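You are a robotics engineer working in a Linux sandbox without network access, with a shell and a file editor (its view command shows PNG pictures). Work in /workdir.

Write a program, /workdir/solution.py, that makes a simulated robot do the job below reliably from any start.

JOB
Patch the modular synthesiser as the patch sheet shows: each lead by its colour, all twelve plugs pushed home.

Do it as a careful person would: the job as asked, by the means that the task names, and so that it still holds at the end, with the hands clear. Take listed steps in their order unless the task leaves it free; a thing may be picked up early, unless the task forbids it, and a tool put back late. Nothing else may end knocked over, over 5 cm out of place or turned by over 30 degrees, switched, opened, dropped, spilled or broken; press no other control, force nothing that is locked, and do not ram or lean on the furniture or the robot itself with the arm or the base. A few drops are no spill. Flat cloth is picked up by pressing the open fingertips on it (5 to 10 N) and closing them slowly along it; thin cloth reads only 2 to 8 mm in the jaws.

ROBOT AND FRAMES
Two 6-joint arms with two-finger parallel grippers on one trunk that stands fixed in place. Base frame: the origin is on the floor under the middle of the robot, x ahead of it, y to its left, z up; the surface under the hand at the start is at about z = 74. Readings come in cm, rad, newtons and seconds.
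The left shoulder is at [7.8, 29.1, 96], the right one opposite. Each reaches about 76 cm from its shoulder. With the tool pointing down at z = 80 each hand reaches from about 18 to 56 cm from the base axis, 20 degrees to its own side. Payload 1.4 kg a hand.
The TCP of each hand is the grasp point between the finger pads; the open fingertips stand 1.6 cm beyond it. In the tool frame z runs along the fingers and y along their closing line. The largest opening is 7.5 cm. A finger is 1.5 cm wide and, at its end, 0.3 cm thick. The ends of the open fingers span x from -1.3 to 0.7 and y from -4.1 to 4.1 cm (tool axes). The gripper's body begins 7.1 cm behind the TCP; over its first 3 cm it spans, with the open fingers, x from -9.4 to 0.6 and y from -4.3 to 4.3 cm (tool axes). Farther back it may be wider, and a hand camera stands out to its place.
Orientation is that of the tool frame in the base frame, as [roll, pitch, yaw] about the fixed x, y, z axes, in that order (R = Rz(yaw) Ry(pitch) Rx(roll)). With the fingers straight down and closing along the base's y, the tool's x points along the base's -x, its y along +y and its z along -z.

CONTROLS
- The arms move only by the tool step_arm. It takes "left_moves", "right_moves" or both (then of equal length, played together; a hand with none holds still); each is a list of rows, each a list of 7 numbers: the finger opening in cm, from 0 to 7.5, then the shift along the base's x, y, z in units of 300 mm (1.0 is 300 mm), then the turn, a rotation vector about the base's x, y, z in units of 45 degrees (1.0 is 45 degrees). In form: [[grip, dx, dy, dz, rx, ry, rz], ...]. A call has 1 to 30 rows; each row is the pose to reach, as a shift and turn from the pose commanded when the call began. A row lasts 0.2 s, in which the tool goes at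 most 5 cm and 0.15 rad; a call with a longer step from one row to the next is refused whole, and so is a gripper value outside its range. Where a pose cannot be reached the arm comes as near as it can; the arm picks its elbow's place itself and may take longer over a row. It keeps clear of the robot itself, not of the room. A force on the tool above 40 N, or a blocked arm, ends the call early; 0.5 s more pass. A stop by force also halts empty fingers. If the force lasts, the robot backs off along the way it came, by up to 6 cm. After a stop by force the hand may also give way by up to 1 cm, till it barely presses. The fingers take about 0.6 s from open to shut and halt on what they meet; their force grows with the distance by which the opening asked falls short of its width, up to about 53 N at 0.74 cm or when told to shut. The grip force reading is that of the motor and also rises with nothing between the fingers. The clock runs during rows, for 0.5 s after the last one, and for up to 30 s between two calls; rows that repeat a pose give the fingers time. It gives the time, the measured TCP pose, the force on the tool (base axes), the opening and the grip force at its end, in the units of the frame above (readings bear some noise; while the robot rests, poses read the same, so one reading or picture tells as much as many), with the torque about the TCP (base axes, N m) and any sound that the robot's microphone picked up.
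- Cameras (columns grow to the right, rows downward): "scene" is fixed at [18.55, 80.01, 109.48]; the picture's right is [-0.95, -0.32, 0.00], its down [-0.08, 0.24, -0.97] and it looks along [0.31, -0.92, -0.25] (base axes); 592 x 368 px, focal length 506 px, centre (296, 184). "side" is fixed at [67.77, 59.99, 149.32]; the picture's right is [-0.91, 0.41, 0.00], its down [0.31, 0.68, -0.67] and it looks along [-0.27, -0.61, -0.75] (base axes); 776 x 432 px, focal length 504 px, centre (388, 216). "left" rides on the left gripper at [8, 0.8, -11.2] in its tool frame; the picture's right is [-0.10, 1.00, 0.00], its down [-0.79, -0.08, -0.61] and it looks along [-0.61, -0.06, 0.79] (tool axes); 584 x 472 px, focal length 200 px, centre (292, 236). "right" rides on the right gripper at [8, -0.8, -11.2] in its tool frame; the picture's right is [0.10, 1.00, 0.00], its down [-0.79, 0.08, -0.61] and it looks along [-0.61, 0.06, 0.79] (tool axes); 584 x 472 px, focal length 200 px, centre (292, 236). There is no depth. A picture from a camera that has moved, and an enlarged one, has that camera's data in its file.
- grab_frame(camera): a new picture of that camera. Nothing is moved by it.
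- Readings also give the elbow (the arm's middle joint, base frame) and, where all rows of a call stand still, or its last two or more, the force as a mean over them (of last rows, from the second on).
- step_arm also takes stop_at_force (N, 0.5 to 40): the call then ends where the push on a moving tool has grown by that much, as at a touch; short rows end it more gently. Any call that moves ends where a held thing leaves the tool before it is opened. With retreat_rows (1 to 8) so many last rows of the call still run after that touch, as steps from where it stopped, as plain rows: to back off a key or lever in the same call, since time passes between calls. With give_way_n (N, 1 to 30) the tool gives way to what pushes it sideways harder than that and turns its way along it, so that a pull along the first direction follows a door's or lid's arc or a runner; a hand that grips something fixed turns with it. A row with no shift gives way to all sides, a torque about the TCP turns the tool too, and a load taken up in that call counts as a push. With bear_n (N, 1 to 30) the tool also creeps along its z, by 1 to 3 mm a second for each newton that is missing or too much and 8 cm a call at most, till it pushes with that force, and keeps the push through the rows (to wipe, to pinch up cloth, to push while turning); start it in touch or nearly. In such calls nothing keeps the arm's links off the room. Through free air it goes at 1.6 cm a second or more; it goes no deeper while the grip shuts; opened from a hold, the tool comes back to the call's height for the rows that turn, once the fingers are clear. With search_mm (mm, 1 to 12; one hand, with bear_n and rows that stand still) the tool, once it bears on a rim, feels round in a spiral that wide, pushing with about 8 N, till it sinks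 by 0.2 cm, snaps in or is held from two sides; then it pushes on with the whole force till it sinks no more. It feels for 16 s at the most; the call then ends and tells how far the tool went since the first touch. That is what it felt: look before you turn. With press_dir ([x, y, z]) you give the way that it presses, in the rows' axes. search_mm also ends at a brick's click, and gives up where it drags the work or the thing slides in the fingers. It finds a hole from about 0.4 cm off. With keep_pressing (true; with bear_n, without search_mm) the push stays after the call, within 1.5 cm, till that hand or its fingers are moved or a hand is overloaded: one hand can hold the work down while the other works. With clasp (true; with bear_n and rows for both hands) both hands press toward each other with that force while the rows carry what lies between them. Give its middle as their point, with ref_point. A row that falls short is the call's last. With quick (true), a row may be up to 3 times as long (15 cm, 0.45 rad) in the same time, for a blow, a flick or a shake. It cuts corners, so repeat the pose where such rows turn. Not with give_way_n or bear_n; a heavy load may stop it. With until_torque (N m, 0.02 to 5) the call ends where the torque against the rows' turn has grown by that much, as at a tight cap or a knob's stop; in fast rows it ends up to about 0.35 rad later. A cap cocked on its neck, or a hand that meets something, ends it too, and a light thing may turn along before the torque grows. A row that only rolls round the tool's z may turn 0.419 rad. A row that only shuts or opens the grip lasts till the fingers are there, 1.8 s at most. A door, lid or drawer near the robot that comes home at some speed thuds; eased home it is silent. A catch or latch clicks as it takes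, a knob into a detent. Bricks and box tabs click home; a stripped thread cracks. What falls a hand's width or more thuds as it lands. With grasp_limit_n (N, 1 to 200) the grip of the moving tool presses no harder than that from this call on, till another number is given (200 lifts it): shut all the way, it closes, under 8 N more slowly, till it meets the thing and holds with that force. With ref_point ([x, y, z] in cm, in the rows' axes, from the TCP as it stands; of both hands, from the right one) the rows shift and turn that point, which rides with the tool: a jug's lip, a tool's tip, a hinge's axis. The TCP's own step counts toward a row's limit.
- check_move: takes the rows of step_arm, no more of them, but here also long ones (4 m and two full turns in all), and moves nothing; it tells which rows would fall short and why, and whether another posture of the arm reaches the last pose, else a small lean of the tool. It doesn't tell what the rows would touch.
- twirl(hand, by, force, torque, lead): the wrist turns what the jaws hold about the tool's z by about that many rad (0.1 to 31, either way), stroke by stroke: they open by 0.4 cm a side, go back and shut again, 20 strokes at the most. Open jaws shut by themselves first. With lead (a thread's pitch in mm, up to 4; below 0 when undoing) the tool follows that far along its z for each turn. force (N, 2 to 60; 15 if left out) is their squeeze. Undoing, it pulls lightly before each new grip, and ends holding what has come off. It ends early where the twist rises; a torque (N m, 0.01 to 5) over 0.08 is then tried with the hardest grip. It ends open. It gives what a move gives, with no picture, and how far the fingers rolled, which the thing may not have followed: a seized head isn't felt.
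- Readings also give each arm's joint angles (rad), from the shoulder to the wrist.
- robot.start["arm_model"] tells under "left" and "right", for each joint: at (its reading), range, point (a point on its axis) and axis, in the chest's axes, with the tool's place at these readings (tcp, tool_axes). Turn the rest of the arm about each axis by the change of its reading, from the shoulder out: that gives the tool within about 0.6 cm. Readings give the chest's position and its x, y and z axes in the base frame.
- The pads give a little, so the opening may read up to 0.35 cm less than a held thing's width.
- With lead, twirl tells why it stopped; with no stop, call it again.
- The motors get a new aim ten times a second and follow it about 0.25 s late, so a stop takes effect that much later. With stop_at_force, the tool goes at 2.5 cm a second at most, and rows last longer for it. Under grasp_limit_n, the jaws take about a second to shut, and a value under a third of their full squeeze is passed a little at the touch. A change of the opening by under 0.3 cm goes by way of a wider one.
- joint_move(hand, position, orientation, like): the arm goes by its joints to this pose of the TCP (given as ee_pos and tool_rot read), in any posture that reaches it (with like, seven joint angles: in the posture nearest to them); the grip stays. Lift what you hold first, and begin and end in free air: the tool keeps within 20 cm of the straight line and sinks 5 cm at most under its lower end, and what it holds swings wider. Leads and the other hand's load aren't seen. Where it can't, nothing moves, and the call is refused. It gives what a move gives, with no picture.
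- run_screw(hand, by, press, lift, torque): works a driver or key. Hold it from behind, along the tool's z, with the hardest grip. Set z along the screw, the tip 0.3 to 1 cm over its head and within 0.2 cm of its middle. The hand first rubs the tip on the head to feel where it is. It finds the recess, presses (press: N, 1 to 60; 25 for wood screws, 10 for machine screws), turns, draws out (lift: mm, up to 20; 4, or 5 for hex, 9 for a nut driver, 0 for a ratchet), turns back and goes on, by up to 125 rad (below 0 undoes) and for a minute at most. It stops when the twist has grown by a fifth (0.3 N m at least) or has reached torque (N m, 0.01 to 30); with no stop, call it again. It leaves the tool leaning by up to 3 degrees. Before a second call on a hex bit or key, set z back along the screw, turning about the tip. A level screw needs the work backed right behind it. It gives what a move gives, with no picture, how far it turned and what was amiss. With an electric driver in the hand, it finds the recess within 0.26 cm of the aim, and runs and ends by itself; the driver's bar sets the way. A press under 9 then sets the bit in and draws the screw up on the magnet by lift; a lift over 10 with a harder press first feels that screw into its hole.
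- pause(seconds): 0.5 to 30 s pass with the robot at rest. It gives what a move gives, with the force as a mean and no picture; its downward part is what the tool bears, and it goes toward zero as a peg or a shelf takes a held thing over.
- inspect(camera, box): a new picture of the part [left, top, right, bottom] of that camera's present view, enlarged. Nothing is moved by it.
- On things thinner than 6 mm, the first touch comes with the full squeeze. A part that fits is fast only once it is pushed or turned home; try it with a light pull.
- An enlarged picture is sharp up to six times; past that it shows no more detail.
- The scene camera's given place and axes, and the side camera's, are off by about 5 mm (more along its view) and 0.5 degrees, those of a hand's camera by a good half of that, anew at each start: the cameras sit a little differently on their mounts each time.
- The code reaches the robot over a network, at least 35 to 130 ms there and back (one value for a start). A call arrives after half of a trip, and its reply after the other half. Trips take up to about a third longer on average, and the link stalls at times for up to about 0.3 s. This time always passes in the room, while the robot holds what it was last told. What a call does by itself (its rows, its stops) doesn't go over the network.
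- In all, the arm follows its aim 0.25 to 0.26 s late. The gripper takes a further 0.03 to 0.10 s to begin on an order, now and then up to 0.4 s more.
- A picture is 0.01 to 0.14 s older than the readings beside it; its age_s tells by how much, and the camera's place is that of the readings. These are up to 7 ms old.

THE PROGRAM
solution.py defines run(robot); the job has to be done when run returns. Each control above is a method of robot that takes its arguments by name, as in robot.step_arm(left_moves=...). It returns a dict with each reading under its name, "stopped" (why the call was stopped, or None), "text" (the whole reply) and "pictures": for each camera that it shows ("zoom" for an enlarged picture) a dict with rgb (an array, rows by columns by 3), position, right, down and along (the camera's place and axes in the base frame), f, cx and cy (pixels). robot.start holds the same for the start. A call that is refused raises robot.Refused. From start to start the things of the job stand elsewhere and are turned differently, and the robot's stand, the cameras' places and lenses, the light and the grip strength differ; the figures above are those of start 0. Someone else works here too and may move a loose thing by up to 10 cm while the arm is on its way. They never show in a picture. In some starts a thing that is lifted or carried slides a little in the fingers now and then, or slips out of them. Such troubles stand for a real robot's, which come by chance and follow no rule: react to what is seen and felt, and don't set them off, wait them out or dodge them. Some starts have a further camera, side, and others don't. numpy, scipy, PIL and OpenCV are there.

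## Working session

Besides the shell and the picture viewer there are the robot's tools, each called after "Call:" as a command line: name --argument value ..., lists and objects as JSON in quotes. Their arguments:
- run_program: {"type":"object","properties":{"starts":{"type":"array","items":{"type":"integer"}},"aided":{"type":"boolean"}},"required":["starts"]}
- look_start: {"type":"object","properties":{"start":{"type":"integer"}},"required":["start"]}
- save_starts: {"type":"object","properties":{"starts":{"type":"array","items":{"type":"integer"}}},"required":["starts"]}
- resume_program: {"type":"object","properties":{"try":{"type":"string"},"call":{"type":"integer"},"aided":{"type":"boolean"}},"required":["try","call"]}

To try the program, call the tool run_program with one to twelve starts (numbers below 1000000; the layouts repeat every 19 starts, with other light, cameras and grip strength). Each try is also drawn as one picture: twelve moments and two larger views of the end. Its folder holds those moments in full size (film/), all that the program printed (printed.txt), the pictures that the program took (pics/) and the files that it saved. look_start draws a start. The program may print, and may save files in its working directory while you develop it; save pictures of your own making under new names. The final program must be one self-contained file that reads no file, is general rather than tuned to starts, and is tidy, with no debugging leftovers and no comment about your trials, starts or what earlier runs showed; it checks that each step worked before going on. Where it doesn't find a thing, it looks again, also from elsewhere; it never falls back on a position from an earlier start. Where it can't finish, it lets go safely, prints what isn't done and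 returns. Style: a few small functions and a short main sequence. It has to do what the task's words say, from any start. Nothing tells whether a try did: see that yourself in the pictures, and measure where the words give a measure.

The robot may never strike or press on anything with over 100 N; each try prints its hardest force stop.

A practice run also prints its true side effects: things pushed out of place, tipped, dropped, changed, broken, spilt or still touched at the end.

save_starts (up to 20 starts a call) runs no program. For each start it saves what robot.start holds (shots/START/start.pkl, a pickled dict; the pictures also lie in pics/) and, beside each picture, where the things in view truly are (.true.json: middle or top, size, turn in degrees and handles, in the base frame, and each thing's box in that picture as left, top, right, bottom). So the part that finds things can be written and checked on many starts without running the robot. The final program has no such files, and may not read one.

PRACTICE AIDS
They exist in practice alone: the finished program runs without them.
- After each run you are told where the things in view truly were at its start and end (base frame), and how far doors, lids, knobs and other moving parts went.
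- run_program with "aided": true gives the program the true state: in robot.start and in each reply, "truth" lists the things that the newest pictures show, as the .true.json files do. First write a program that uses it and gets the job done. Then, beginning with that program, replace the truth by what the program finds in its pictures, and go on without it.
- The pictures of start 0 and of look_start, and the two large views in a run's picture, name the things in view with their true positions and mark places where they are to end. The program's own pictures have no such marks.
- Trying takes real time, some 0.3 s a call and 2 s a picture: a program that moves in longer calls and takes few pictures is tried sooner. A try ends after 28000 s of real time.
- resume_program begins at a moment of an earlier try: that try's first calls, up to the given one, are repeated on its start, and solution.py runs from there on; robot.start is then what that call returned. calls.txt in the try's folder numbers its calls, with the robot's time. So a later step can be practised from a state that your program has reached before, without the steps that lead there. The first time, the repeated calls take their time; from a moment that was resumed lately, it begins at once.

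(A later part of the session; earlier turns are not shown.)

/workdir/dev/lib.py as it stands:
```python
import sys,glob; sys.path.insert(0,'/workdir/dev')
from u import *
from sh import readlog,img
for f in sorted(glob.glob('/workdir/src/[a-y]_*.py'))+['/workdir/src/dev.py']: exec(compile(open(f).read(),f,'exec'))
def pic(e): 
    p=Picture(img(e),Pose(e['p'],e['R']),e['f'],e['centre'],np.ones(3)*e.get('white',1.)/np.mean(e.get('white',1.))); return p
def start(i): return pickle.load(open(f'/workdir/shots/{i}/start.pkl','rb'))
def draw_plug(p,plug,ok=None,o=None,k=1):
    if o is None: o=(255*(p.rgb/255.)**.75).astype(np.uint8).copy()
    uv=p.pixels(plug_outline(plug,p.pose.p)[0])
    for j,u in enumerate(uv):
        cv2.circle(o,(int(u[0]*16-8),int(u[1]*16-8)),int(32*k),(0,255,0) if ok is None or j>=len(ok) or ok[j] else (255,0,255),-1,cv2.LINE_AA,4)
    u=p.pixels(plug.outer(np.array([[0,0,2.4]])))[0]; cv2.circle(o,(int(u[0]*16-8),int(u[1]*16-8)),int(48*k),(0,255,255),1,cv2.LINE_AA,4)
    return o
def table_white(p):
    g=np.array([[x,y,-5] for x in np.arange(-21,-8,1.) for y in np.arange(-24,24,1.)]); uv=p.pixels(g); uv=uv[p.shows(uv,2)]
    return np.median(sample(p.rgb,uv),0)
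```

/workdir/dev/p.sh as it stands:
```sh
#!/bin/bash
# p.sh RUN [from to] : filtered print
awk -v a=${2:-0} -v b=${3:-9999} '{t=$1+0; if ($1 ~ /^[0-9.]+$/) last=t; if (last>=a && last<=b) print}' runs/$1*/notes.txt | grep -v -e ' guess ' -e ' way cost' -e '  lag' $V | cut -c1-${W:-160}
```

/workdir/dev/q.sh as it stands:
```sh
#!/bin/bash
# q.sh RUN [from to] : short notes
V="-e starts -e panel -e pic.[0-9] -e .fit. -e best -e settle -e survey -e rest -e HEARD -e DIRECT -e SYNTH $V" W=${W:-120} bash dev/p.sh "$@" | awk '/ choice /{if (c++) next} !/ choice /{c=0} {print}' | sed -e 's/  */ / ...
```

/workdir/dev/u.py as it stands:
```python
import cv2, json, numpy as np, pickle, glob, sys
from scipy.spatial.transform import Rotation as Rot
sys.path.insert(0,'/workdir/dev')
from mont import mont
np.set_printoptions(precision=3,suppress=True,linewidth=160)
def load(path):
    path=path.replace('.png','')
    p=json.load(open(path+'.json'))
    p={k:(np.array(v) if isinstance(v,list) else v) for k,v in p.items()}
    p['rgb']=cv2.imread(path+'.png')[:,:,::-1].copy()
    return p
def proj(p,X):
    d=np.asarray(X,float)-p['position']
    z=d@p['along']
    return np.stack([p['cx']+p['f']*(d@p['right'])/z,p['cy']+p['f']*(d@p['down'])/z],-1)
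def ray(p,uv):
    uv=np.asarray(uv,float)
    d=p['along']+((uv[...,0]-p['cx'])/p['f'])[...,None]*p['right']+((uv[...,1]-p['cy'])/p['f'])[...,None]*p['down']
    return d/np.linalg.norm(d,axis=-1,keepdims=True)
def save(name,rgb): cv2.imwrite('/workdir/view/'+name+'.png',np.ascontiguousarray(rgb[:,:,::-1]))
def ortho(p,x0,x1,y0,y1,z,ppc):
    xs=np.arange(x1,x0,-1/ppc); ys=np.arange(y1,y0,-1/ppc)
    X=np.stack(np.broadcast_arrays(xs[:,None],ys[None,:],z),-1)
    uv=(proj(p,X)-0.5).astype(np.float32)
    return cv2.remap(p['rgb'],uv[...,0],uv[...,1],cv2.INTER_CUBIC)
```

View /workdir/runs/013_start5/film.png

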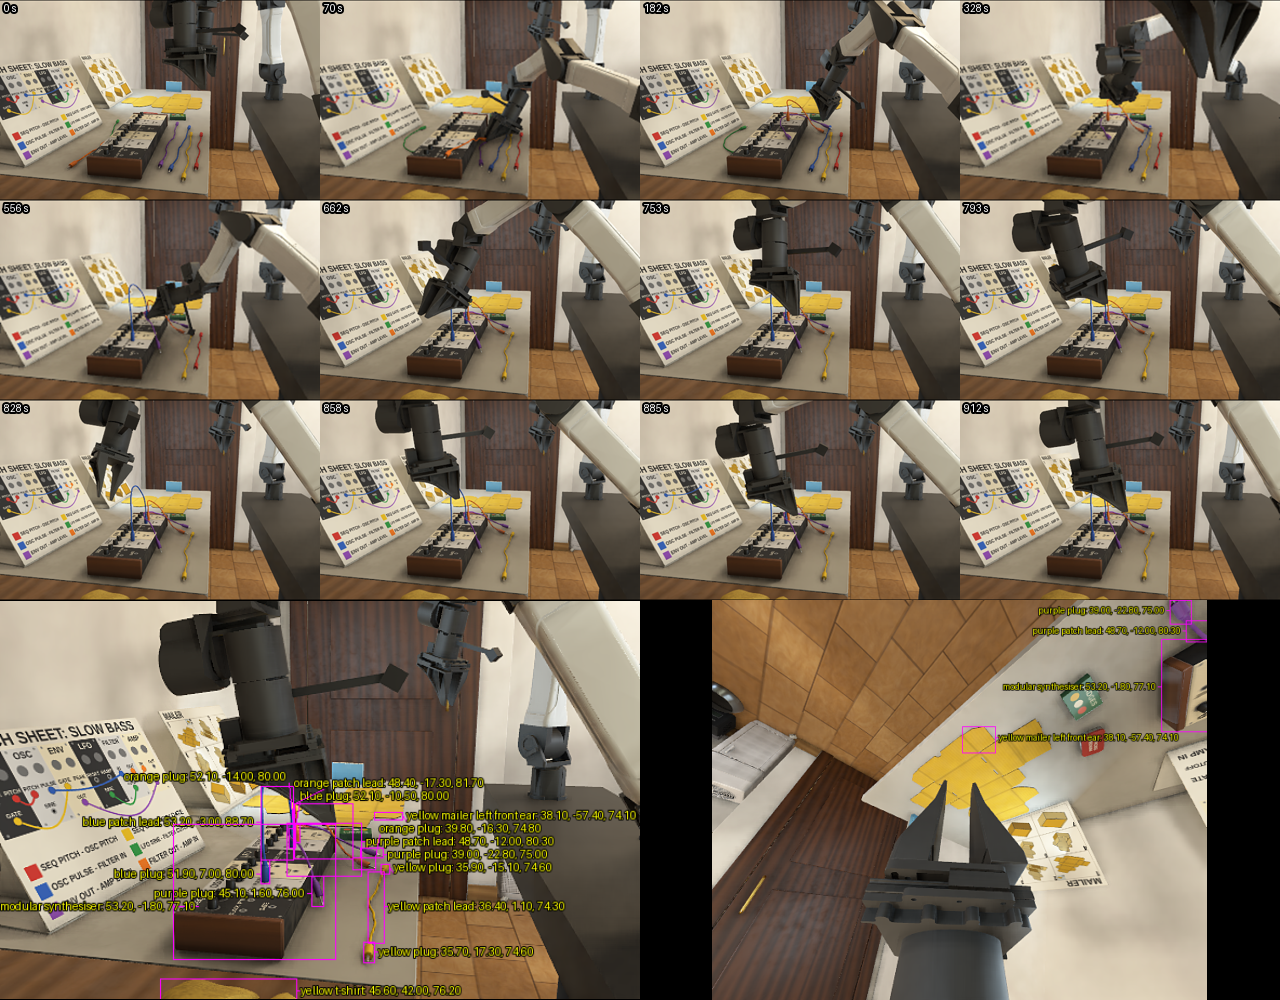

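```bash
cd /workdir && bash dev/q.sh 013_start7 | grep -v -e 'in hand' -e 'from side' -e SEATED
```

```text
 5.9 ===== orange 0
 10.8 found orange [12.18 17.03 -4.38] [-0.06 1. 0.]
 10.8 choice 6.8 l phi63 tilt-4 skew0 e0.56 aside-0.10 gap0.68 fault0.00 m5.6 FILTER OUT [12.18 17.03 -4.38]
 18.6 close orange [12.31 17.14 -4.38] [-0.05 1. 0.]
 25.1 width 1.02
 39.3 held [-0.09 0.13 0.38] [-0.39 1.36 0.75]
 43.9 at [-0.03 -0.18 1.46]
 45.7 pressed [-0.05 -0.16 1.15] [-0.6, -0.4, 8.7]
 52.8 at [0.25 0.2 1.35]
 54.5 pressed [0.27 0.22 1.17] [-3.0, -1.4, 9.0]
 61.8 held [-0.11 0.13 0.36] [-0.09 1.18 0.2]
 66.8 at [-0.1 -0.03 1.27]
 68.6 pressed [-0.19 -0.04 0.51] [2.3, -0.1, 3.4]
 70.4 pushed [-0.37 0.24 -0.77] [0.9, 0.5, 18.9] 1
 74.2 ===== orange 1
 88.1 found orange [12.81 -3.47 -4.39] [0.05 1. -0.]
 88.1 choice 3.7 l phi75 tilt10 skew0 e0.47 aside0.01 gap0.19 fault0.00 m2.5 AMP IN [12.81 -3.47 -4.39]
 96.8 close orange [12.74 -3.57 -4.35] [0.15 0.88 -0.45]
 96.8 choice 7.6 l phi59 tilt2 skew0 e0.75 aside0.00 gap0.82 fault0.00 m6.4 AMP IN [12.74 -3.57 -4.35]
 99.7 close orange [12.74 -3.52 -4.18] [0.14 0.96 -0.23]
 107.5 STOP  1 (left hand): the force on the tool passed its limit at 40 N (the readings are from after th
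 107.5 width 0.6
 109.8 PRINT orange: the jaws didn't close on the plug alone
 109.8 ===== orange 1
 130.0 found orange [12.91 -3.93 -3.88] [0.19 0.95 -0.24]
 130.0 choice 7.2 l phi69 tilt3 skew0 e0.75 aside0.00 gap0.68 fault0.00 m6.0 AMP IN [12.91 -3.93 -3.88]
 133.7 close orange [13.05 -3.8 -4.25] [0.17 0.97 -0.15]
 142.1 width 1.05
 153.9 held [-0.22 -0. 0.17] [-0.06 3.17 0.08]
 159.3 at [0.29 -0.17 1.53]
 160.9 pressed [0.16 -0.17 1.07] [-2.7, -0.4, 8.1]
 168.0 at [0.29 0.06 1.28]
 169.6 pressed [0.32 0.05 1.1] [-1.1, -0.1, 7.7]
 176.5 held [-0.34 0.02 0.23] [0.12 3.76 -0.23]
 181.5 at [0.01 0.08 1.29]
 183.1 pressed [-0.1 -0.07 0.62] [1.8, 1.4, 3.9]
 184.9 pushed [-0.34 0.18 -0.79] [2.3, 2.4, 15.6] 1
 188.8 ===== green 0
 201.2 found green [15.88 4.5 -4.43] [-0.02 1. 0.]
 201.2 found green [16.7 -23.83 -4.42] [0.03 -1. -0.]
 201.2 choice 5.9 l phi70 tilt10 skew0 e0.41 aside0.01 gap0.93 fault0.00 m4.8 FILTER CUTOFF [15.88 4.5 -4.43]
 207.9 close green [15.94 4.48 -4.42] [-0.02 1. -0.]
 215.2 width 1.05
 227.8 held [0.23 -0.05 0.03] [-0.38 2.5 1.11]
 232.6 at [-0.04 0.06 1.15]
 234.2 pressed [-0.18 -0.02 0.59] [2.4, 1.3, 3.1]
 235.8 pushed [-0.27 0.17 -0.67] [5.6, 2.1, 14.1] 1
 239.9 ===== green 1
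 260.3 found green [13.05 -1.21 -4.42] [0.28 0.96 -0.]
 260.3 choice 4.0 l phi-87 tilt1 skew0 e0.56 aside0.00 gap1.15 fault0.00 m4.6 None [13.05 -1.21 -4.42]
 266.3 close green [12.95 -1.06 -4.51] [0.37 0.89 -0.27]
 266.3 choice 5.5 l phi71 tilt-2 skew0 e0.62 aside0.02 gap0.10 fault0.00 m4.3 LFO SINE [12.95 -1.06 -4.51]
 276.6 close green [12.95 -1.33 -4.38] [0.32 0.81 -0.49]
 282.9 width 1.08
 294.8 held [0.07 0.03 0.08] [-0.49 12.67 1.07]
 296.8 PRINT green: row 1 steps farther than a row can; nothing moved
 296.8 place [-3.3 4. 0.6] [0. 1. 0.] 2.8
 309.9 ===== green 1
 323.0 found green [-2.97 4.05 -0.32] [-0.38 0.87 -0.32]
 323.0 choice -0.2 l phi66 tilt0 skew0 e0.10 aside0.06 gap1.83 fault0.20 m0.4 None [-2.97 4.05 -0.32]
 327.3 close green [-3.44 3.91 0.51] [-0.55 0.84 0.]
 327.3 choice 6.9 l phi66 tilt0 skew0 e0.50 aside0.04 gap0.73 fault0.00 m5.7 LFO SINE [-3.44 3.91 0.51]
 332.1 close green [-3.47 3.94 0.56] [-0.55 0.84 -0.]
 338.2 width 1.07
 347.4 held [0.26 0.04 -0.01] [-0.39 2.11 0.89]
 351.5 at [-0.11 -0. 1.27]
 353.1 pressed [-0.15 -0.03 0.89] [1.7, 1.4, 2.6]
 360.2 at [-0.09 0.32 1.32]
 361.8 pressed [-0.15 0.32 1.19] [-0.1, 1.4, 6.5]
 368.2 held [0.18 0.02 0.02] [-0.58 2.95 1.31]
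 372.9 at [-0.01 -0.09 1.36]
 374.5 pressed [-0.19 -0.1 0.69] [2.2, 1.9, 3.3]
 376.3 pushed [-0.37 0.19 -0.59] [8.6, 6.9, 8.5] 1
 380.3 ===== blue 0
 384.5 found blue [-15.4 14.2 -4.45] [-0.05 1. -0.]
 384.5 found blue [-13.45 -22.19 -4.43] [0.06 -1. -0.]
 384.5 choice 7.1 l phi59 tilt0 skew0 e0.54 aside0.00 gap0.83 fault0.00 m5.9 OSC PULSE [-15.4 14.2 -4.45]
 391.8 close blue [-15.51 14.22 -4.44] [-0.05 1. -0.]
 398.6 width 1.08
 407.1 PRINT blue: the blue plug has slipped in the jaws
 407.1 place [-2.3 18. 0.6] [0. 1. 0.] 3.0
 423.5 ===== blue 0
 431.6 found blue [-6.78 -10.91 -4.44] [0.41 -0.91 -0.]
 431.6 found blue [-2.8 18.13 1.17] [0.01 0.95 -0.31]
 431.6 choice 7.6 l phi51 tilt0 skew0 e0.75 aside-0.01 gap1.92 fault0.00 m6.4 OSC PULSE [-2.8 18.13 1.17]
 439.5 UNLOCATED
 439.5 close blue [-2.64 18.51 1.07] [0. 0.92 -0.39]
 445.8 width 1.03
 453.3 held [0.1 0. -0.] [-0. 4.08 0.04]
 456.7 at [0.08 -0.08 1.25]
 458.5 pressed [0.06 -0.05 0.56] [0.9, 2.3, 3.9]
 460.4 STOP  5 (left hand): blocked
 460.4 pushed [0.09 0.13 0.04] [-0.4, -0.2, 0.8] 1
 463.7 ===== blue 1
 468.9 found blue [-8.83 -14.69 -4.44] [0.19 -0.98 -0.]
 468.9 choice 3.9 l phi-58 tilt0 skew-1 e0.56 aside-0.01 gap0.84 fault0.00 m4.5 None [-8.83 -14.69 -4.44]
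 476.0 close blue [-8.93 -14.55 -4.34] [0.18 -0.98 0.]
 482.6 width 1.06
 484.0 place [-15. -8. -4.4] [-0.26 -0.97 0.] 2.2
 493.5 ===== blue 1
 500.1 found blue [-15.25 -9.38 -4.41] [-0.44 -0.9 -0.]
 500.1 choice 5.6 l phi70 tilt-5 skew0 e0.51 aside-0.01 gap0.81 fault0.00 m4.4 FILTER IN [-15.25 -9.38 -4.41]
 504.6 UNLOCATED
 504.6 PRINT blue: the blue plug isn't where it was seen
 504.6 ===== blue 1
 513.9 found blue [-15.25 -9.36 -4.39] [-0.44 -0.9 -0.]
 513.9 choice 5.7 l phi70 tilt-4 skew0 e0.55 aside-0.07 gap0.69 fault0.00 m4.5 FILTER IN [-15.25 -9.36 -4.39]
 520.0 close blue [-15.33 -9.28 -4.39] [-0.44 -0.9 -0.]
 527.1 width 1.06
 535.7 held [0.5 -0.04 0.47] [0.52 -0.14 -1.48]
 540.9 at [0.45 -0.55 2.12]
 542.5 pressed [0.45 -1.11 1.19] [-0.3, -0.9, 7.1]
 549.6 at [0.15 -0.45 1.33]
 551.2 pressed [0.18 -0.62 1.13] [-0.6, 0.8, 6.1]
 557.5 held [0.37 -0.01 0.61] [0.24 0.76 -0.66]
 562.4 at [-0.01 -0.38 1.7]
 564.0 pressed [0.05 -0.68 1.26] [-0.4, 0.3, 7.8]
 571.1 at [0.05 -0.32 1.47]
 572.7 pressed [0.03 -0.54 1.23] [-0.8, 0.1, 9.0]
 574.1 PRINT blue: the blue plug doesn't enter FILTER IN
 574.1 place [-16.5 -8. -4.4] [-0.5 -0.87 0.] 1.2
 584.6 ===== blue 1
 593.2 found blue [-17.04 -8.97 -4.22] [-0.61 -0.79 -0.1]
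 593.2 choice 6.4 l phi64 tilt-5 skew0 e0.75 aside0.01 gap0.73 fault0.00 m5.2 FILTER IN [-17.04 -8.97 -4.22]
 597.7 UNLOCATED
 597.7 close blue [-17.11 -9.04 -4.42] [-0.63 -0.77 -0.]
 603.9 width 1.09
 612.6 held [-0.14 -0.02 0.39] [0.09 -2.75 -0.21]
 616.2 at [0.05 0.07 1.35]
 617.7 pressed [-0.06 -0.03 0.98] [0.1, 1.0, 6.6]
 624.9 at [-0.13 -0.01 1.22]
 626.5 pressed [-0.14 -0.09 0.95] [-0.3, 0.7, 7.3]
 632.8 held [-0.13 -0.02 0.33] [0.08 -2.22 -0.15]
 637.9 at [-0.01 -0.11 1.52]
 639.5 pressed [-0.24 -0.31 1.19] [-2.1, -0.3, 7.6]
 646.6 at [-0.07 0.07 1.21]
 648.2 pressed [-0.09 0.04 0.93] [-0.2, 1.0, 6.7]
 649.6 PRINT blue: the blue plug doesn't enter FILTER IN
 649.6 place [-16.5 -8. -4.4] [-0.5 -0.87 0.] 2.1
 660.1 ===== blue 1
 667.2 found blue [-17.47 -9.13 -3.92] [-0.85 -0.37 -0.38]
 667.2 choice 6.8 l phi59 tilt0 skew0 e0.75 aside-0.00 gap0.84 fault0.00 m5.6 FILTER IN [-17.47 -9.13 -3.92]
 672.7 UNLOCATED
 672.7 close blue [-17.56 -9.26 -3.99] [-0.77 -0.35 -0.53]
 672.7 choice 7.0 l phi50 tilt0 skew0 e0.75 aside0.00 gap1.21 fault0.00 m5.8 FILTER IN [-17.56 -9.26 -3.99]
 675.3 UNLOCATED
 675.3 close blue [-17.61 -9.33 -3.65] [-0.56 -0.27 -0.78]
 675.3 choice 7.0 l phi41 tilt1 skew0 e0.75 aside0.00 gap3.32 fault0.00 m5.8 FILTER IN [-17.61 -9.33 -3.65]
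 678.3 UNLOCATED
 678.3 close blue [-17.42 -9.14 -4.01] [-0.91 -0.39 -0.14]
 678.3 PRINT blue: the blue plug isn't where it was seen
 678.3 ===== red 0
 687.2 UNLOCATED
 694.1 found red [-20.05 -16.56 -4.45] [0.17 -0.99 -0.]
 694.1 found red [-21.07 9.78 -4.47] [-0.05 1. -0.]
 694.1 choice 7.0 l phi58 tilt0 skew0 e0.53 aside-0.00 gap0.73 fault0.00 m5.8 SEQ PITCH [-21.07 9.78 -4.47]
 702.0 close red [-21.17 9.84 -4.36] [-0.05 1. -0.]
 708.9 width 1.02
 717.8 held [-0.12 0.03 -0.06] [0.02 3.3 0.02]
 722.6 at [-0.09 -0.07 1.3]
 724.2 pressed [-0.22 -0.17 0.77] [2.2, 4.0, 4.0]
 731.3 at [0.2 0.05 1.44]
 732.9 pressed [0.15 0.03 1.27] [-0.7, -0.8, 7.8]
 739.1 held [-0.16 0.01 -0.01] [0.15 4.32 -0.17]
 743.2 at [-0.13 -0.05 1.3]
 744.8 pressed [-0.21 -0.2 0.77] [2.1, 3.1, 3.5]
 751.9 at [-0.06 -0.07 1.38]
 753.5 pressed [-0.19 -0.19 0.78] [1.7, 2.4, 1.8]
 754.9 PRINT red: the red plug doesn't enter SEQ PITCH
 754.9 place [-13.5 16. -4.4] [0. 1. 0.] 3.0
 770.0 ===== red 0
 777.3 found red [-14.04 15.53 -4.45] [-0.43 0.9 -0.]
 777.3 found red [-20.08 -7.88 -4.61] [0.01 -0.97 -0.23]
 777.3 choice 6.1 l phi70 tilt7 skew0 e0.46 aside0.00 gap0.72 fault0.01 m4.9 OSC PITCH [-14.04 15.53 -4.45]
 785.1 close red [-14.05 15.52 -4.47] [-0.44 0.9 0.]
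 789.7 width 1.05
 797.7 held [-0.02 -0.01 0.21] [-0.08 -0.14 0.22]
 802.5 at [0.04 -0.06 1.35]
 804.1 pressed [0.14 0.06 0.6] [2.1, 0.2, 4.6]
 805.7 pushed [-0.31 0.33 -0.53] [2.3, 0.3, 16.0] 1
 810.3 ===== red 1
 817.1 found red [-6.98 7.42 -3.91] [-0.03 0.88 -0.48]
 817.1 choice 6.4 l phi60 tilt54 skew0 e0.64 aside0.00 gap0.67 fault0.00 m5.2 SEQ PITCH [-6.98 7.42 -3.91]
 822.6 UNLOCATED
 822.6 close red [-7.13 7.22 -4.08] [0.09 0.92 -0.39]
 829.6 width 1.06
 837.1 PRINT red: the red plug has slipped in the jaws
 837.1 place [-3.3 0. 0.6] [-0.26 -0.97 0.] 2.2
 850.8 ===== red 1
 886.5 PRINT red: no loose red plug is in view
 886.5 ===== red 1
 893.8 found red [-2.06 -2.23 0.85] [-0.27 -0.93 -0.26]
 893.8 choice 7.4 l phi50 tilt4 skew0 e0.72 aside-0.01 gap0.70 fault0.00 m6.2 SEQ PITCH [-2.06 -2.23 0.85]
 899.8 PRINT red: the red plug isn't where it was seen
 899.8 ===== red 1
```

View /workdir/runs/013_start7/film.png

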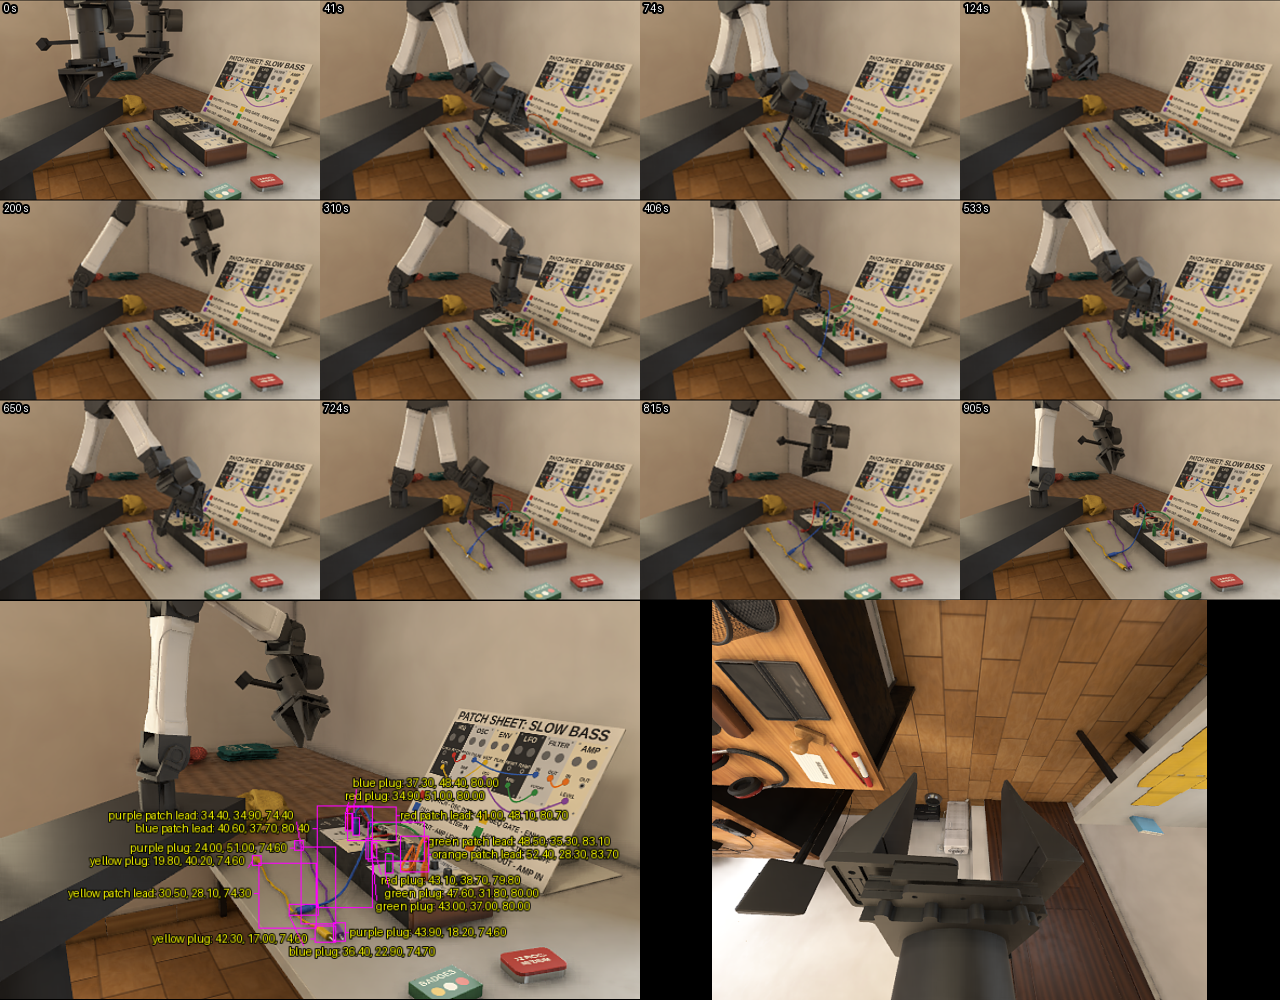

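```bash
cd /workdir && bash dev/q.sh 013_start0 | grep -v -e 'in hand' -e 'from side' -e SEATED
```

```text
 4.6 ===== orange 0
 18.8 found orange [11.34 -18.76 -4.42] [0.02 -1. -0.]
 18.8 found orange [10.84 7.65 -4.37] [-0.02 1. -0.]
 18.8 choice -1.3 l phi122 tilt13 skew-4 e0.31 aside-0.60 gap-0.10 fault0.11 m-0.7 None [10.84 7.65 -4.37]
 25.8 close orange [10.84 7.45 -4.53] [-0.02 1. 0.]
 30.6 PRINT orange: row 1 steps farther than a row can; nothing moved
 30.6 ===== orange 0
 40.5 found orange [10.85 7.63 -4.38] [-0.02 1. -0.]
 40.5 choice -5.3 l phi-89 tilt-12 skew0 e0.67 aside-0.08 gap-0.52 fault0.57 m-4.7 None [10.85 7.63 -4.38]
 52.5 close orange [10.86 7.6 -4.44] [-0.02 1. 0.]
 56.5 STOP  1 (left hand): the force on the tool passed its limit at 40 N (the readings are from after th
 61.1 width 0.0
 64.4 PRINT orange: the jaws didn't close on the plug alone
 64.4 ===== orange 0
 79.5 found orange [10.93 7.61 -4.38] [-0. 1. -0.]
 79.5 found orange [11.01 -18.59 -3.98] [0.06 -0.99 -0.15]
 79.5 choice -0.7 l phi118 tilt12 skew-2 e0.35 aside-0.60 gap-0.04 fault0.06 m-0.1 None [10.93 7.61 -4.38]
 87.0 close orange [10.95 7.59 -4.39] [-0.01 1. 0.]
 94.6 width 0.02
 97.7 PRINT orange: the jaws didn't close on the plug alone
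 97.7 ===== orange 0
 110.6 found orange [11.66 7.54 -4.42] [0.02 1. -0.]
 110.6 found orange [11.81 -18.87 -4.46] [0.02 -1. -0.]
 110.6 choice 0.7 l phi123 tilt17 skew-6 e0.35 aside-0.59 gap0.17 fault0.01 m1.3 None [11.66 7.54 -4.42]
 119.2 close orange [11.65 7.47 -4.42] [0.02 1. 0.]
 125.9 width 1.03
 127.2 place [-2.3 20. 0.6] [0. 1. 0.] 3.0
 141.4 ===== orange 0
 147.1 found orange [-6.34 -4.81 -4.41] [0.08 -1. -0.]
 147.1 choice 0.5 l phi-44 tilt20 skew-21 e0.22 aside-0.60 gap0.67 fault0.00 m1.1 None [-6.34 -4.81 -4.41]
 152.9 UNLOCATED
 152.9 close orange [-6.06 -5.6 -4.28] [0.01 -1. -0.08]
 154.8 STOP  4 (left hand): the force on the tool passed its limit at 40 N (the readings are from after th
 154.8 PRINT orange: the left arm was stopped on its way
 154.8 ===== orange 0
 168.3 found orange [-1.72 19.88 0.64] [0.12 0.99 0.]
 168.3 found orange [-6.37 -4.77 -4.04] [0.16 -0.92 -0.36]
 168.3 choice 6.0 l phi59 tilt-54 skew0 e0.56 aside-0.25 gap0.71 fault0.00 m4.8 FILTER OUT [-6.37 -4.77 -4.04]
 174.9 UNLOCATED
 174.9 close orange [-6.96 -5.36 -3.85] [0.05 -0.99 -0.11]
 174.9 choice 6.4 l phi67 tilt-47 skew0 e0.60 aside-0.00 gap0.65 fault0.00 m5.2 FILTER OUT [-6.96 -5.36 -3.85]
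 179.7 close orange [-6.52 -4.79 -4.18] [-0.07 -1. -0.]
 185.6 STOP  1 (left hand): the force on the tool passed its limit at 46 N (the readings are from after th
 186.4 width 0.0
 188.7 PRINT orange: the jaws didn't close on the plug alone
 188.7 ===== orange 0
 200.6 found orange [-6.75 -5.47 -4.47] [-0.04 -1. -0.]
 200.6 found orange [-3.33 19.31 0.6] [0.57 0.82 0.]
 200.6 choice 4.6 l phi57 tilt0 skew0 e0.60 aside0.01 gap0.74 fault0.00 m5.9 FILTER OUT [-3.33 19.31 0.6]
 210.9 close orange [-3.33 19.34 0.67] [0.57 0.82 -0.]
 217.9 width 1.03
 229.1 held [-0.44 0.18 -0.15] [0.15 1. -0.24]
 233.9 at [0.27 -0.14 1.74]
 235.9 pressed [0.17 0.04 1.22] [-0.8, 0.2, 5.5]
 243.1 at [0.25 -0.03 1.47]
 245.1 pressed [0.22 0.11 1.24] [0.0, 0.7, 6.8]
 249.5 PRINT orange: the orange plug has slipped in the jaws
 249.5 place [-15. 18. -4.4] [0. 1. 0.] 3.0
 266.3 ===== green 0
 281.7 found green [16. -14.36 -4.44] [-0.01 -1. -0.]
 281.7 found green [16.31 13.99 -4.43] [0.02 1. -0.]
 281.7 choice 3.0 l phi139 tilt0 skew36 e0.55 aside-0.03 gap0.83 fault0.00 m3.6 None [16.31 13.99 -4.43]
 290.1 UNLOCATED
 290.1 close green [16.87 12.99 -4.56] [0.03 1. -0.01]
 296.0 width 1.05
 297.3 place [-2.3 14. 0.6] [0. 1. 0.] 3.0
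 312.8 ===== green 0
 319.2 found green [-4.92 15.09 0.66] [0.31 0.95 0.]
 319.2 found green [-5.99 -12.27 -4.79] [0.07 -1. 0.]
 319.2 choice 6.4 l phi57 tilt5 skew0 e0.71 aside0.00 gap0.77 fault0.00 m6.2 LFO SINE [-4.92 15.09 0.66]
 326.5 close green [-4.88 15.15 0.59] [0.3 0.96 0.]
 332.5 width 1.06
 341.4 held [-0.14 0.23 0.66] [0.13 1.41 -0.18]
 346.1 at [-0.06 0.03 1.39]
 347.9 pressed [-0.2 -0.12 0.56] [0.3, 0.9, 3.2]
 350.4 STOP  7 (left hand): blocked
 350.4 pushed [0.07 -0. 0.1] [-1.3, 2.4, 3.8] 1
 353.5 ===== green 1
 358.9 found green [-6.69 -18.67 -3.72] [-0.54 -0.3 -0.79]
 358.9 choice 4.4 l phi71 tilt-18 skew0 e0.49 aside-0.25 gap-0.00 fault0.00 m3.2 FILTER CUTOFF [-6.69 -18.67 -3.72]
 364.8 UNLOCATED
 364.8 close green [-7.31 -18.58 -2.78] [-0.36 -0.34 -0.87]
 364.8 choice 7.4 l phi58 tilt-14 skew0 e0.72 aside0.00 gap0.70 fault0.00 m6.2 FILTER CUTOFF [-7.31 -18.58 -2.78]
 369.0 close green [-7.2 -18.28 -2.81] [-0.58 -0.32 -0.75]
 375.1 width 1.06
 379.3 PRINT green: the green plug has slipped in the jaws
 379.3 place [-2.3 12. 0.6] [0.26 0.97 0.] 2.7
 393.4 ===== green 1
 404.5 found green [-1.18 11.94 0.12] [-0.2 0.97 -0.13]
 404.5 choice 5.0 l phi70 tilt0 skew0 e0.25 aside0.02 gap1.63 fault0.05 m3.8 FILTER CUTOFF [-1.18 11.94 0.12]
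 410.5 close green [-1.56 11.56 0.62] [-0.12 0.99 -0.]
 417.6 width 1.09
 425.0 PRINT green: the green plug has slipped in the jaws
 425.0 place [-3.3 12. 0.6] [0. 1. 0.] 2.8
 437.1 ===== green 1
 449.1 found green [-1.93 8.99 0.38] [-0.03 0.97 -0.24]
 449.1 choice 7.2 l phi59 tilt0 skew0 e0.54 aside-0.01 gap0.73 fault0.00 m6.0 FILTER CUTOFF [-1.93 8.99 0.38]
 455.3 close green [-2.25 8.69 0.58] [0.05 1. -0.]
 455.3 choice 7.0 l phi69 tilt0 skew0 e0.57 aside-0.03 gap0.88 fault0.00 m5.8 FILTER CUTOFF [-2.25 8.69 0.58]
 459.6 close green [-2.25 8.74 0.63] [0.05 1. -0.]
 467.4 width 1.08
 478.1 held [-0.6 0.22 0.04] [-0.16 -9.45 1.01]
 482.9 at [0. 0.41 1.43]
 484.9 pressed [-0.11 0.41 1.13] [-2.6, -0.4, 8.9]
 492.2 at [0.43 0.48 1.36]
 494.1 pressed [0.51 0.67 1.16] [-1.3, 0.0, 7.8]
 501.6 held [-0.54 0.13 -0.16] [0.19 0.02 -0.51]
 507.0 at [0.02 0.17 1.46]
 509.0 pressed [-0.14 0.23 1.09] [-2.5, 0.6, 8.8]
 516.2 at [0.27 0.48 1.32]
 518.2 pressed [0.32 0.6 1.1] [-1.4, 0.6, 7.5]
 519.8 PRINT green: the green plug doesn't enter FILTER CUTOFF
 519.8 place [-3.3 12. 0.6] [0. 1. 0.] 2.8
 532.5 ===== green 1
 546.7 found green [-2.14 9.33 1.03] [0.23 0.91 -0.34]
 546.7 choice 7.5 l phi51 tilt0 skew0 e0.75 aside0.00 gap0.88 fault0.00 m6.3 FILTER CUTOFF [-2.14 9.33 1.03]
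 555.7 close green [-2.12 9.36 0.64] [0.24 0.97 -0.]
 555.7 choice 7.2 l phi69 tilt-1 skew0 e0.59 aside-0.00 gap0.74 fault0.00 m6.0 FILTER CUTOFF [-2.12 9.36 0.64]
 560.0 close green [-2.12 9.41 0.62] [0.24 0.97 0.]
 567.1 width 1.07
 578.4 held [0.27 0.17 0.56] [-0.12 -1.81 0.36]
 582.9 at [-0.16 0.25 1.39]
 584.9 pressed [-0.26 0.26 1.04] [-0.3, 0.2, 6.9]
 592.2 at [-0.1 0.03 0.63]
 594.0 pressed [-0.21 0. 0.42] [2.2, -1.9, 4.2]
 596.5 STOP  7 (left hand): blocked
 596.5 pushed [0.1 -0. 0.03] [1.7, 1.5, 0.1] 1
 599.6 ===== blue 0
 605.1 found blue [-11.72 13.94 -4.43] [0.27 0.96 0.]
 605.1 found blue [-13.66 -22.16 -4.42] [0.04 -1. 0.]
 605.1 choice 7.2 l phi60 tilt0 skew0 e0.57 aside0.02 gap0.85 fault0.00 m6.0 OSC PULSE [-11.72 13.94 -4.43]
 614.2 close blue [-11.78 13.98 -4.41] [0.27 0.96 -0.]
 621.0 width 1.11
 632.4 held [0.03 0.21 0.38] [-0.28 -0.96 0.66]
 637.8 at [-0.05 0.06 0.98]
 639.8 pressed [-0.15 -0.12 0.3] [-0.6, -1.1, 5.3]
 642.3 STOP  7 (left hand): blocked
 642.3 pushed [0.02 -0.05 -0.08] [-2.7, 1.1, 4.4] 1
 646.2 ===== blue 1
 651.9 found blue [-11.88 -16.59 -4.26] [-0.54 -0.79 -0.3]
 651.9 choice 6.4 l phi61 tilt-30 skew0 e0.61 aside-0.02 gap0.71 fault0.00 m5.2 FILTER IN [-11.88 -16.59 -4.26]
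 657.6 UNLOCATED
 657.6 close blue [-12.32 -16.99 -4.31] [-0.72 -0.69 -0.]
 657.6 choice 4.0 l phi110 tilt-2 skew-3 e0.65 aside0.02 gap2.01 fault0.00 m4.6 None [-12.32 -16.99 -4.31]
 661.7 UNLOCATED
 661.7 close blue [-12.31 -16.89 -3.82] [-0.57 -0.79 -0.24]
 661.7 choice 6.4 l phi65 tilt-33 skew0 e0.75 aside-0.00 gap0.86 fault0.00 m5.2 FILTER IN [-12.31 -16.89 -3.82]
 667.2 UNLOCATED
 667.2 close blue [-12.27 -16.83 -4.16] [-0.48 -0.8 -0.37]
 673.8 width 1.08
 681.7 held [-0.16 0.17 0.56] [0.11 7.99 -0.4]
 687.7 at [0.17 -0.14 1.99]
 689.5 pressed [0.01 -0.34 1.27] [-0.1, 1.0, 6.5]
 696.6 at [-0.21 -0.17 1.47]
 698.4 pressed [-0.27 -0.3 1.19] [2.0, 1.3, 3.9]
 705.5 held [-0.1 0.16 0.42] [0.07 2.86 -0.16]
 710.3 at [0.27 -0.22 2.04]
 712.0 pressed [0.01 -0.44 1.18] [-0.1, 0.4, 5.7]
 719.2 at [-0.11 -0.23 1.47]
 721.0 pressed [-0.3 -0.52 1.23] [-0.4, 1.8, 6.3]
 722.7 PRINT blue: the blue plug doesn't enter FILTER IN
 722.7 place [-15. -10. -4.4] [-0.26 -0.97 0.] 2.1
 735.3 ===== blue 1
 746.1 found blue [-16.09 -10.88 -4.45] [-0.86 -0.51 -0.]
 746.1 choice 4.0 l phi89 tilt0 skew1 e0.56 aside-0.00 gap1.33 fault0.00 m4.6 None [-16.09 -10.88 -4.45]
 751.8 UNLOCATED
 751.8 close blue [-16.46 -11.19 -4.47] [-0.86 -0.5 0.]
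 758.4 width 1.09
 759.9 place [-16.5 -10. -4.4] [-0.5 -0.87 0.] 1.7
 766.3 ===== blue 1
 770.8 found blue [-16.59 -10.42 -4.39] [-0.92 -0.38 -0.]
 770.8 choice 4.2 l phi91 tilt0 skew1 e0.61 aside-0.00 gap1.76 fault0.00 m4.8 None [-16.59 -10.42 -4.39]
 775.2 UNLOCATED
 775.2 close blue [-16.81 -10.64 -4.45] [-0.89 -0.42 -0.17]
 775.2 choice 6.1 l phi70 tilt-10 skew0 e0.54 aside0.01 gap0.65 fault0.01 m4.9 FILTER IN [-16.81 -10.64 -4.45]
 779.7 close blue [-16.51 -10.4 -4.28] [-0.91 -0.41 -0.]
 786.6 width 0.87
 789.0 PRINT blue: the jaws didn't close on the plug alone
 789.0 ===== blue 1
 799.2 found blue [-16.58 -10.81 -4.41] [-0.94 -0.35 -0.]
 799.2 choice 4.0 l phi126 tilt0 skew0 e0.59 aside-0.02 gap1.75 fault0.01 m4.6 None [-16.58 -10.81 -4.41]
 805.1 UNLOCATED
 805.1 close blue [-16.63 -10.94 -3.86] [-0.9 -0.4 -0.17]
 805.1 choice 6.5 l phi67 tilt-23 skew0 e0.74 aside-0.00 gap0.73 fault0.00 m5.3 FILTER IN [-16.63 -10.94 -3.86]
 808.9 UNLOCATED
 808.9 close blue [-16.74 -11.08 -4.42] [-0.83 -0.46 -0.32]
 815.1 width 1.06
 822.5 held [0.31 0.14 0.38] [0.13 1.19 -0.3]
 827.5 at [0.19 -0.13 1.86]
 829.2 pressed [0.1 -0.45 1.11] [-0.1, -0.3, 5.0]
 836.3 at [0.06 -0.34 1.36]
 838.1 pressed [0.02 -0.58 1.13] [-0.3, 0.6, 5.0]
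 845.1 held [0.27 0.14 0.44] [0.07 3.25 -0.17]
 849.7 at [0.19 -0.25 1.91]
 851.4 pressed [0.12 -0.55 1.2] [-0.6, 1.1, 6.6]
 858.5 at [0.12 -0.38 1.42]
 860.3 pressed [0.17 -0.66 1.2] [-0.1, -0.3, 6.1]
 862.0 PRINT blue: the blue plug doesn't enter FILTER IN
 862.0 place [-15. -8. -4.4] [-0.26 -0.97 0.] 2.2
 874.3 ===== blue 1
 885.3 found blue [-16.43 -8.36 -4.44] [-0.86 -0.51 -0.]
 885.3 choice 3.9 l phi113 tilt0 skew0 e0.55 aside-0.00 gap2.02 fault0.00 m4.5 None [-16.43 -8.36 -4.44]
 891.0 UNLOCATED
 891.0 close blue [-16.54 -8.52 -4.15] [-0.86 -0.5 -0.]
 896.3 width 1.04
 897.6 place [-16.5 -8. -4.4] [-0.5 -0.87 0.] 1.8
```

View /workdir/runs/013_start0/film.png

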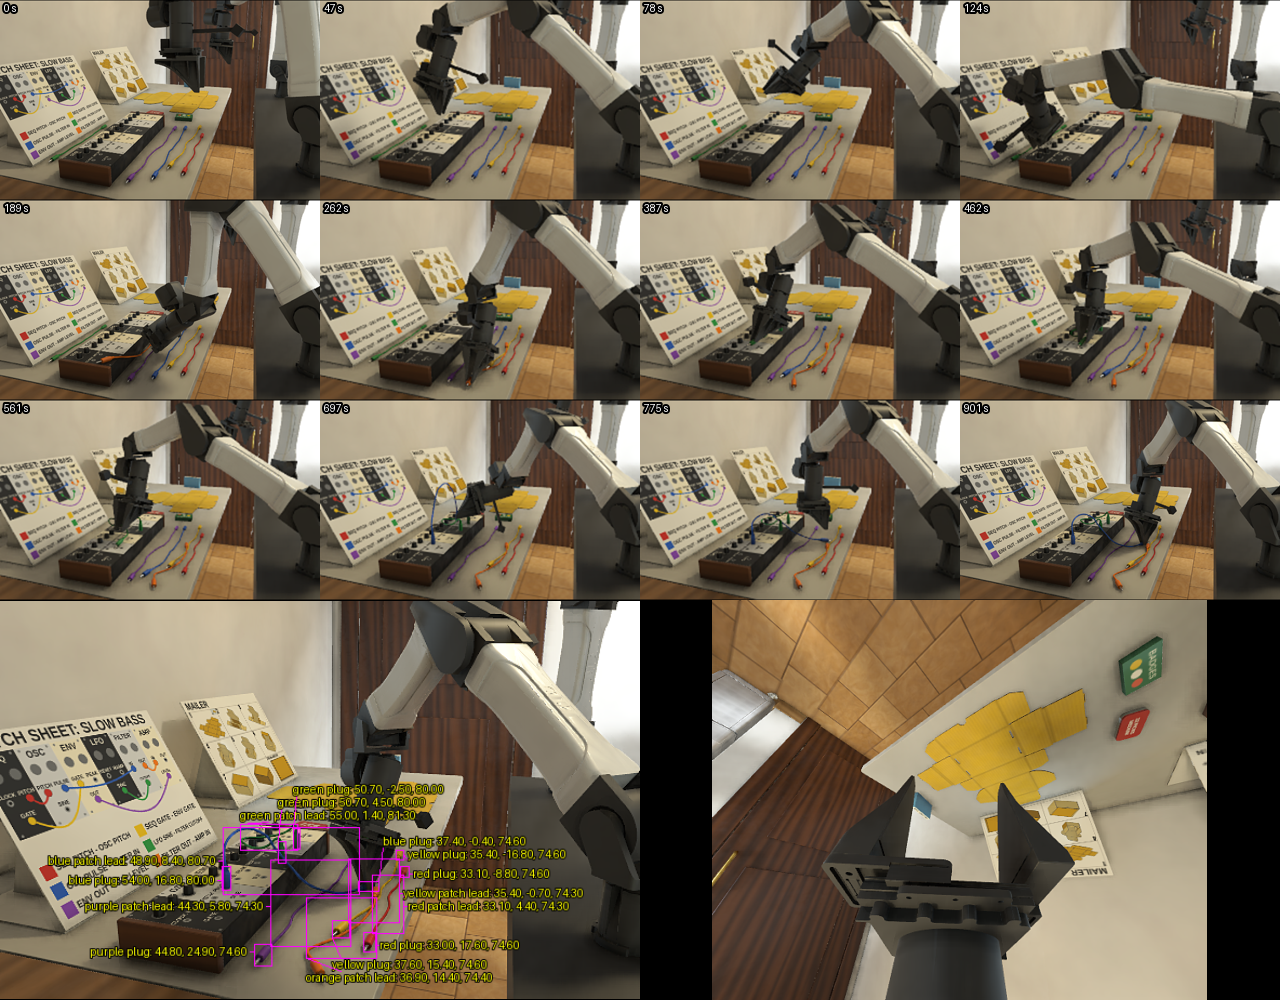

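```bash
cd /workdir && python3 dev/sh.py 013_start3 miss && cp view/a.png view/b.png && python3 dev/sh.py 013_start0 miss && cp view/a.png view/c.png && python3 dev/sh.py 013_start5 trail laid left
```

```text
(no output)
```

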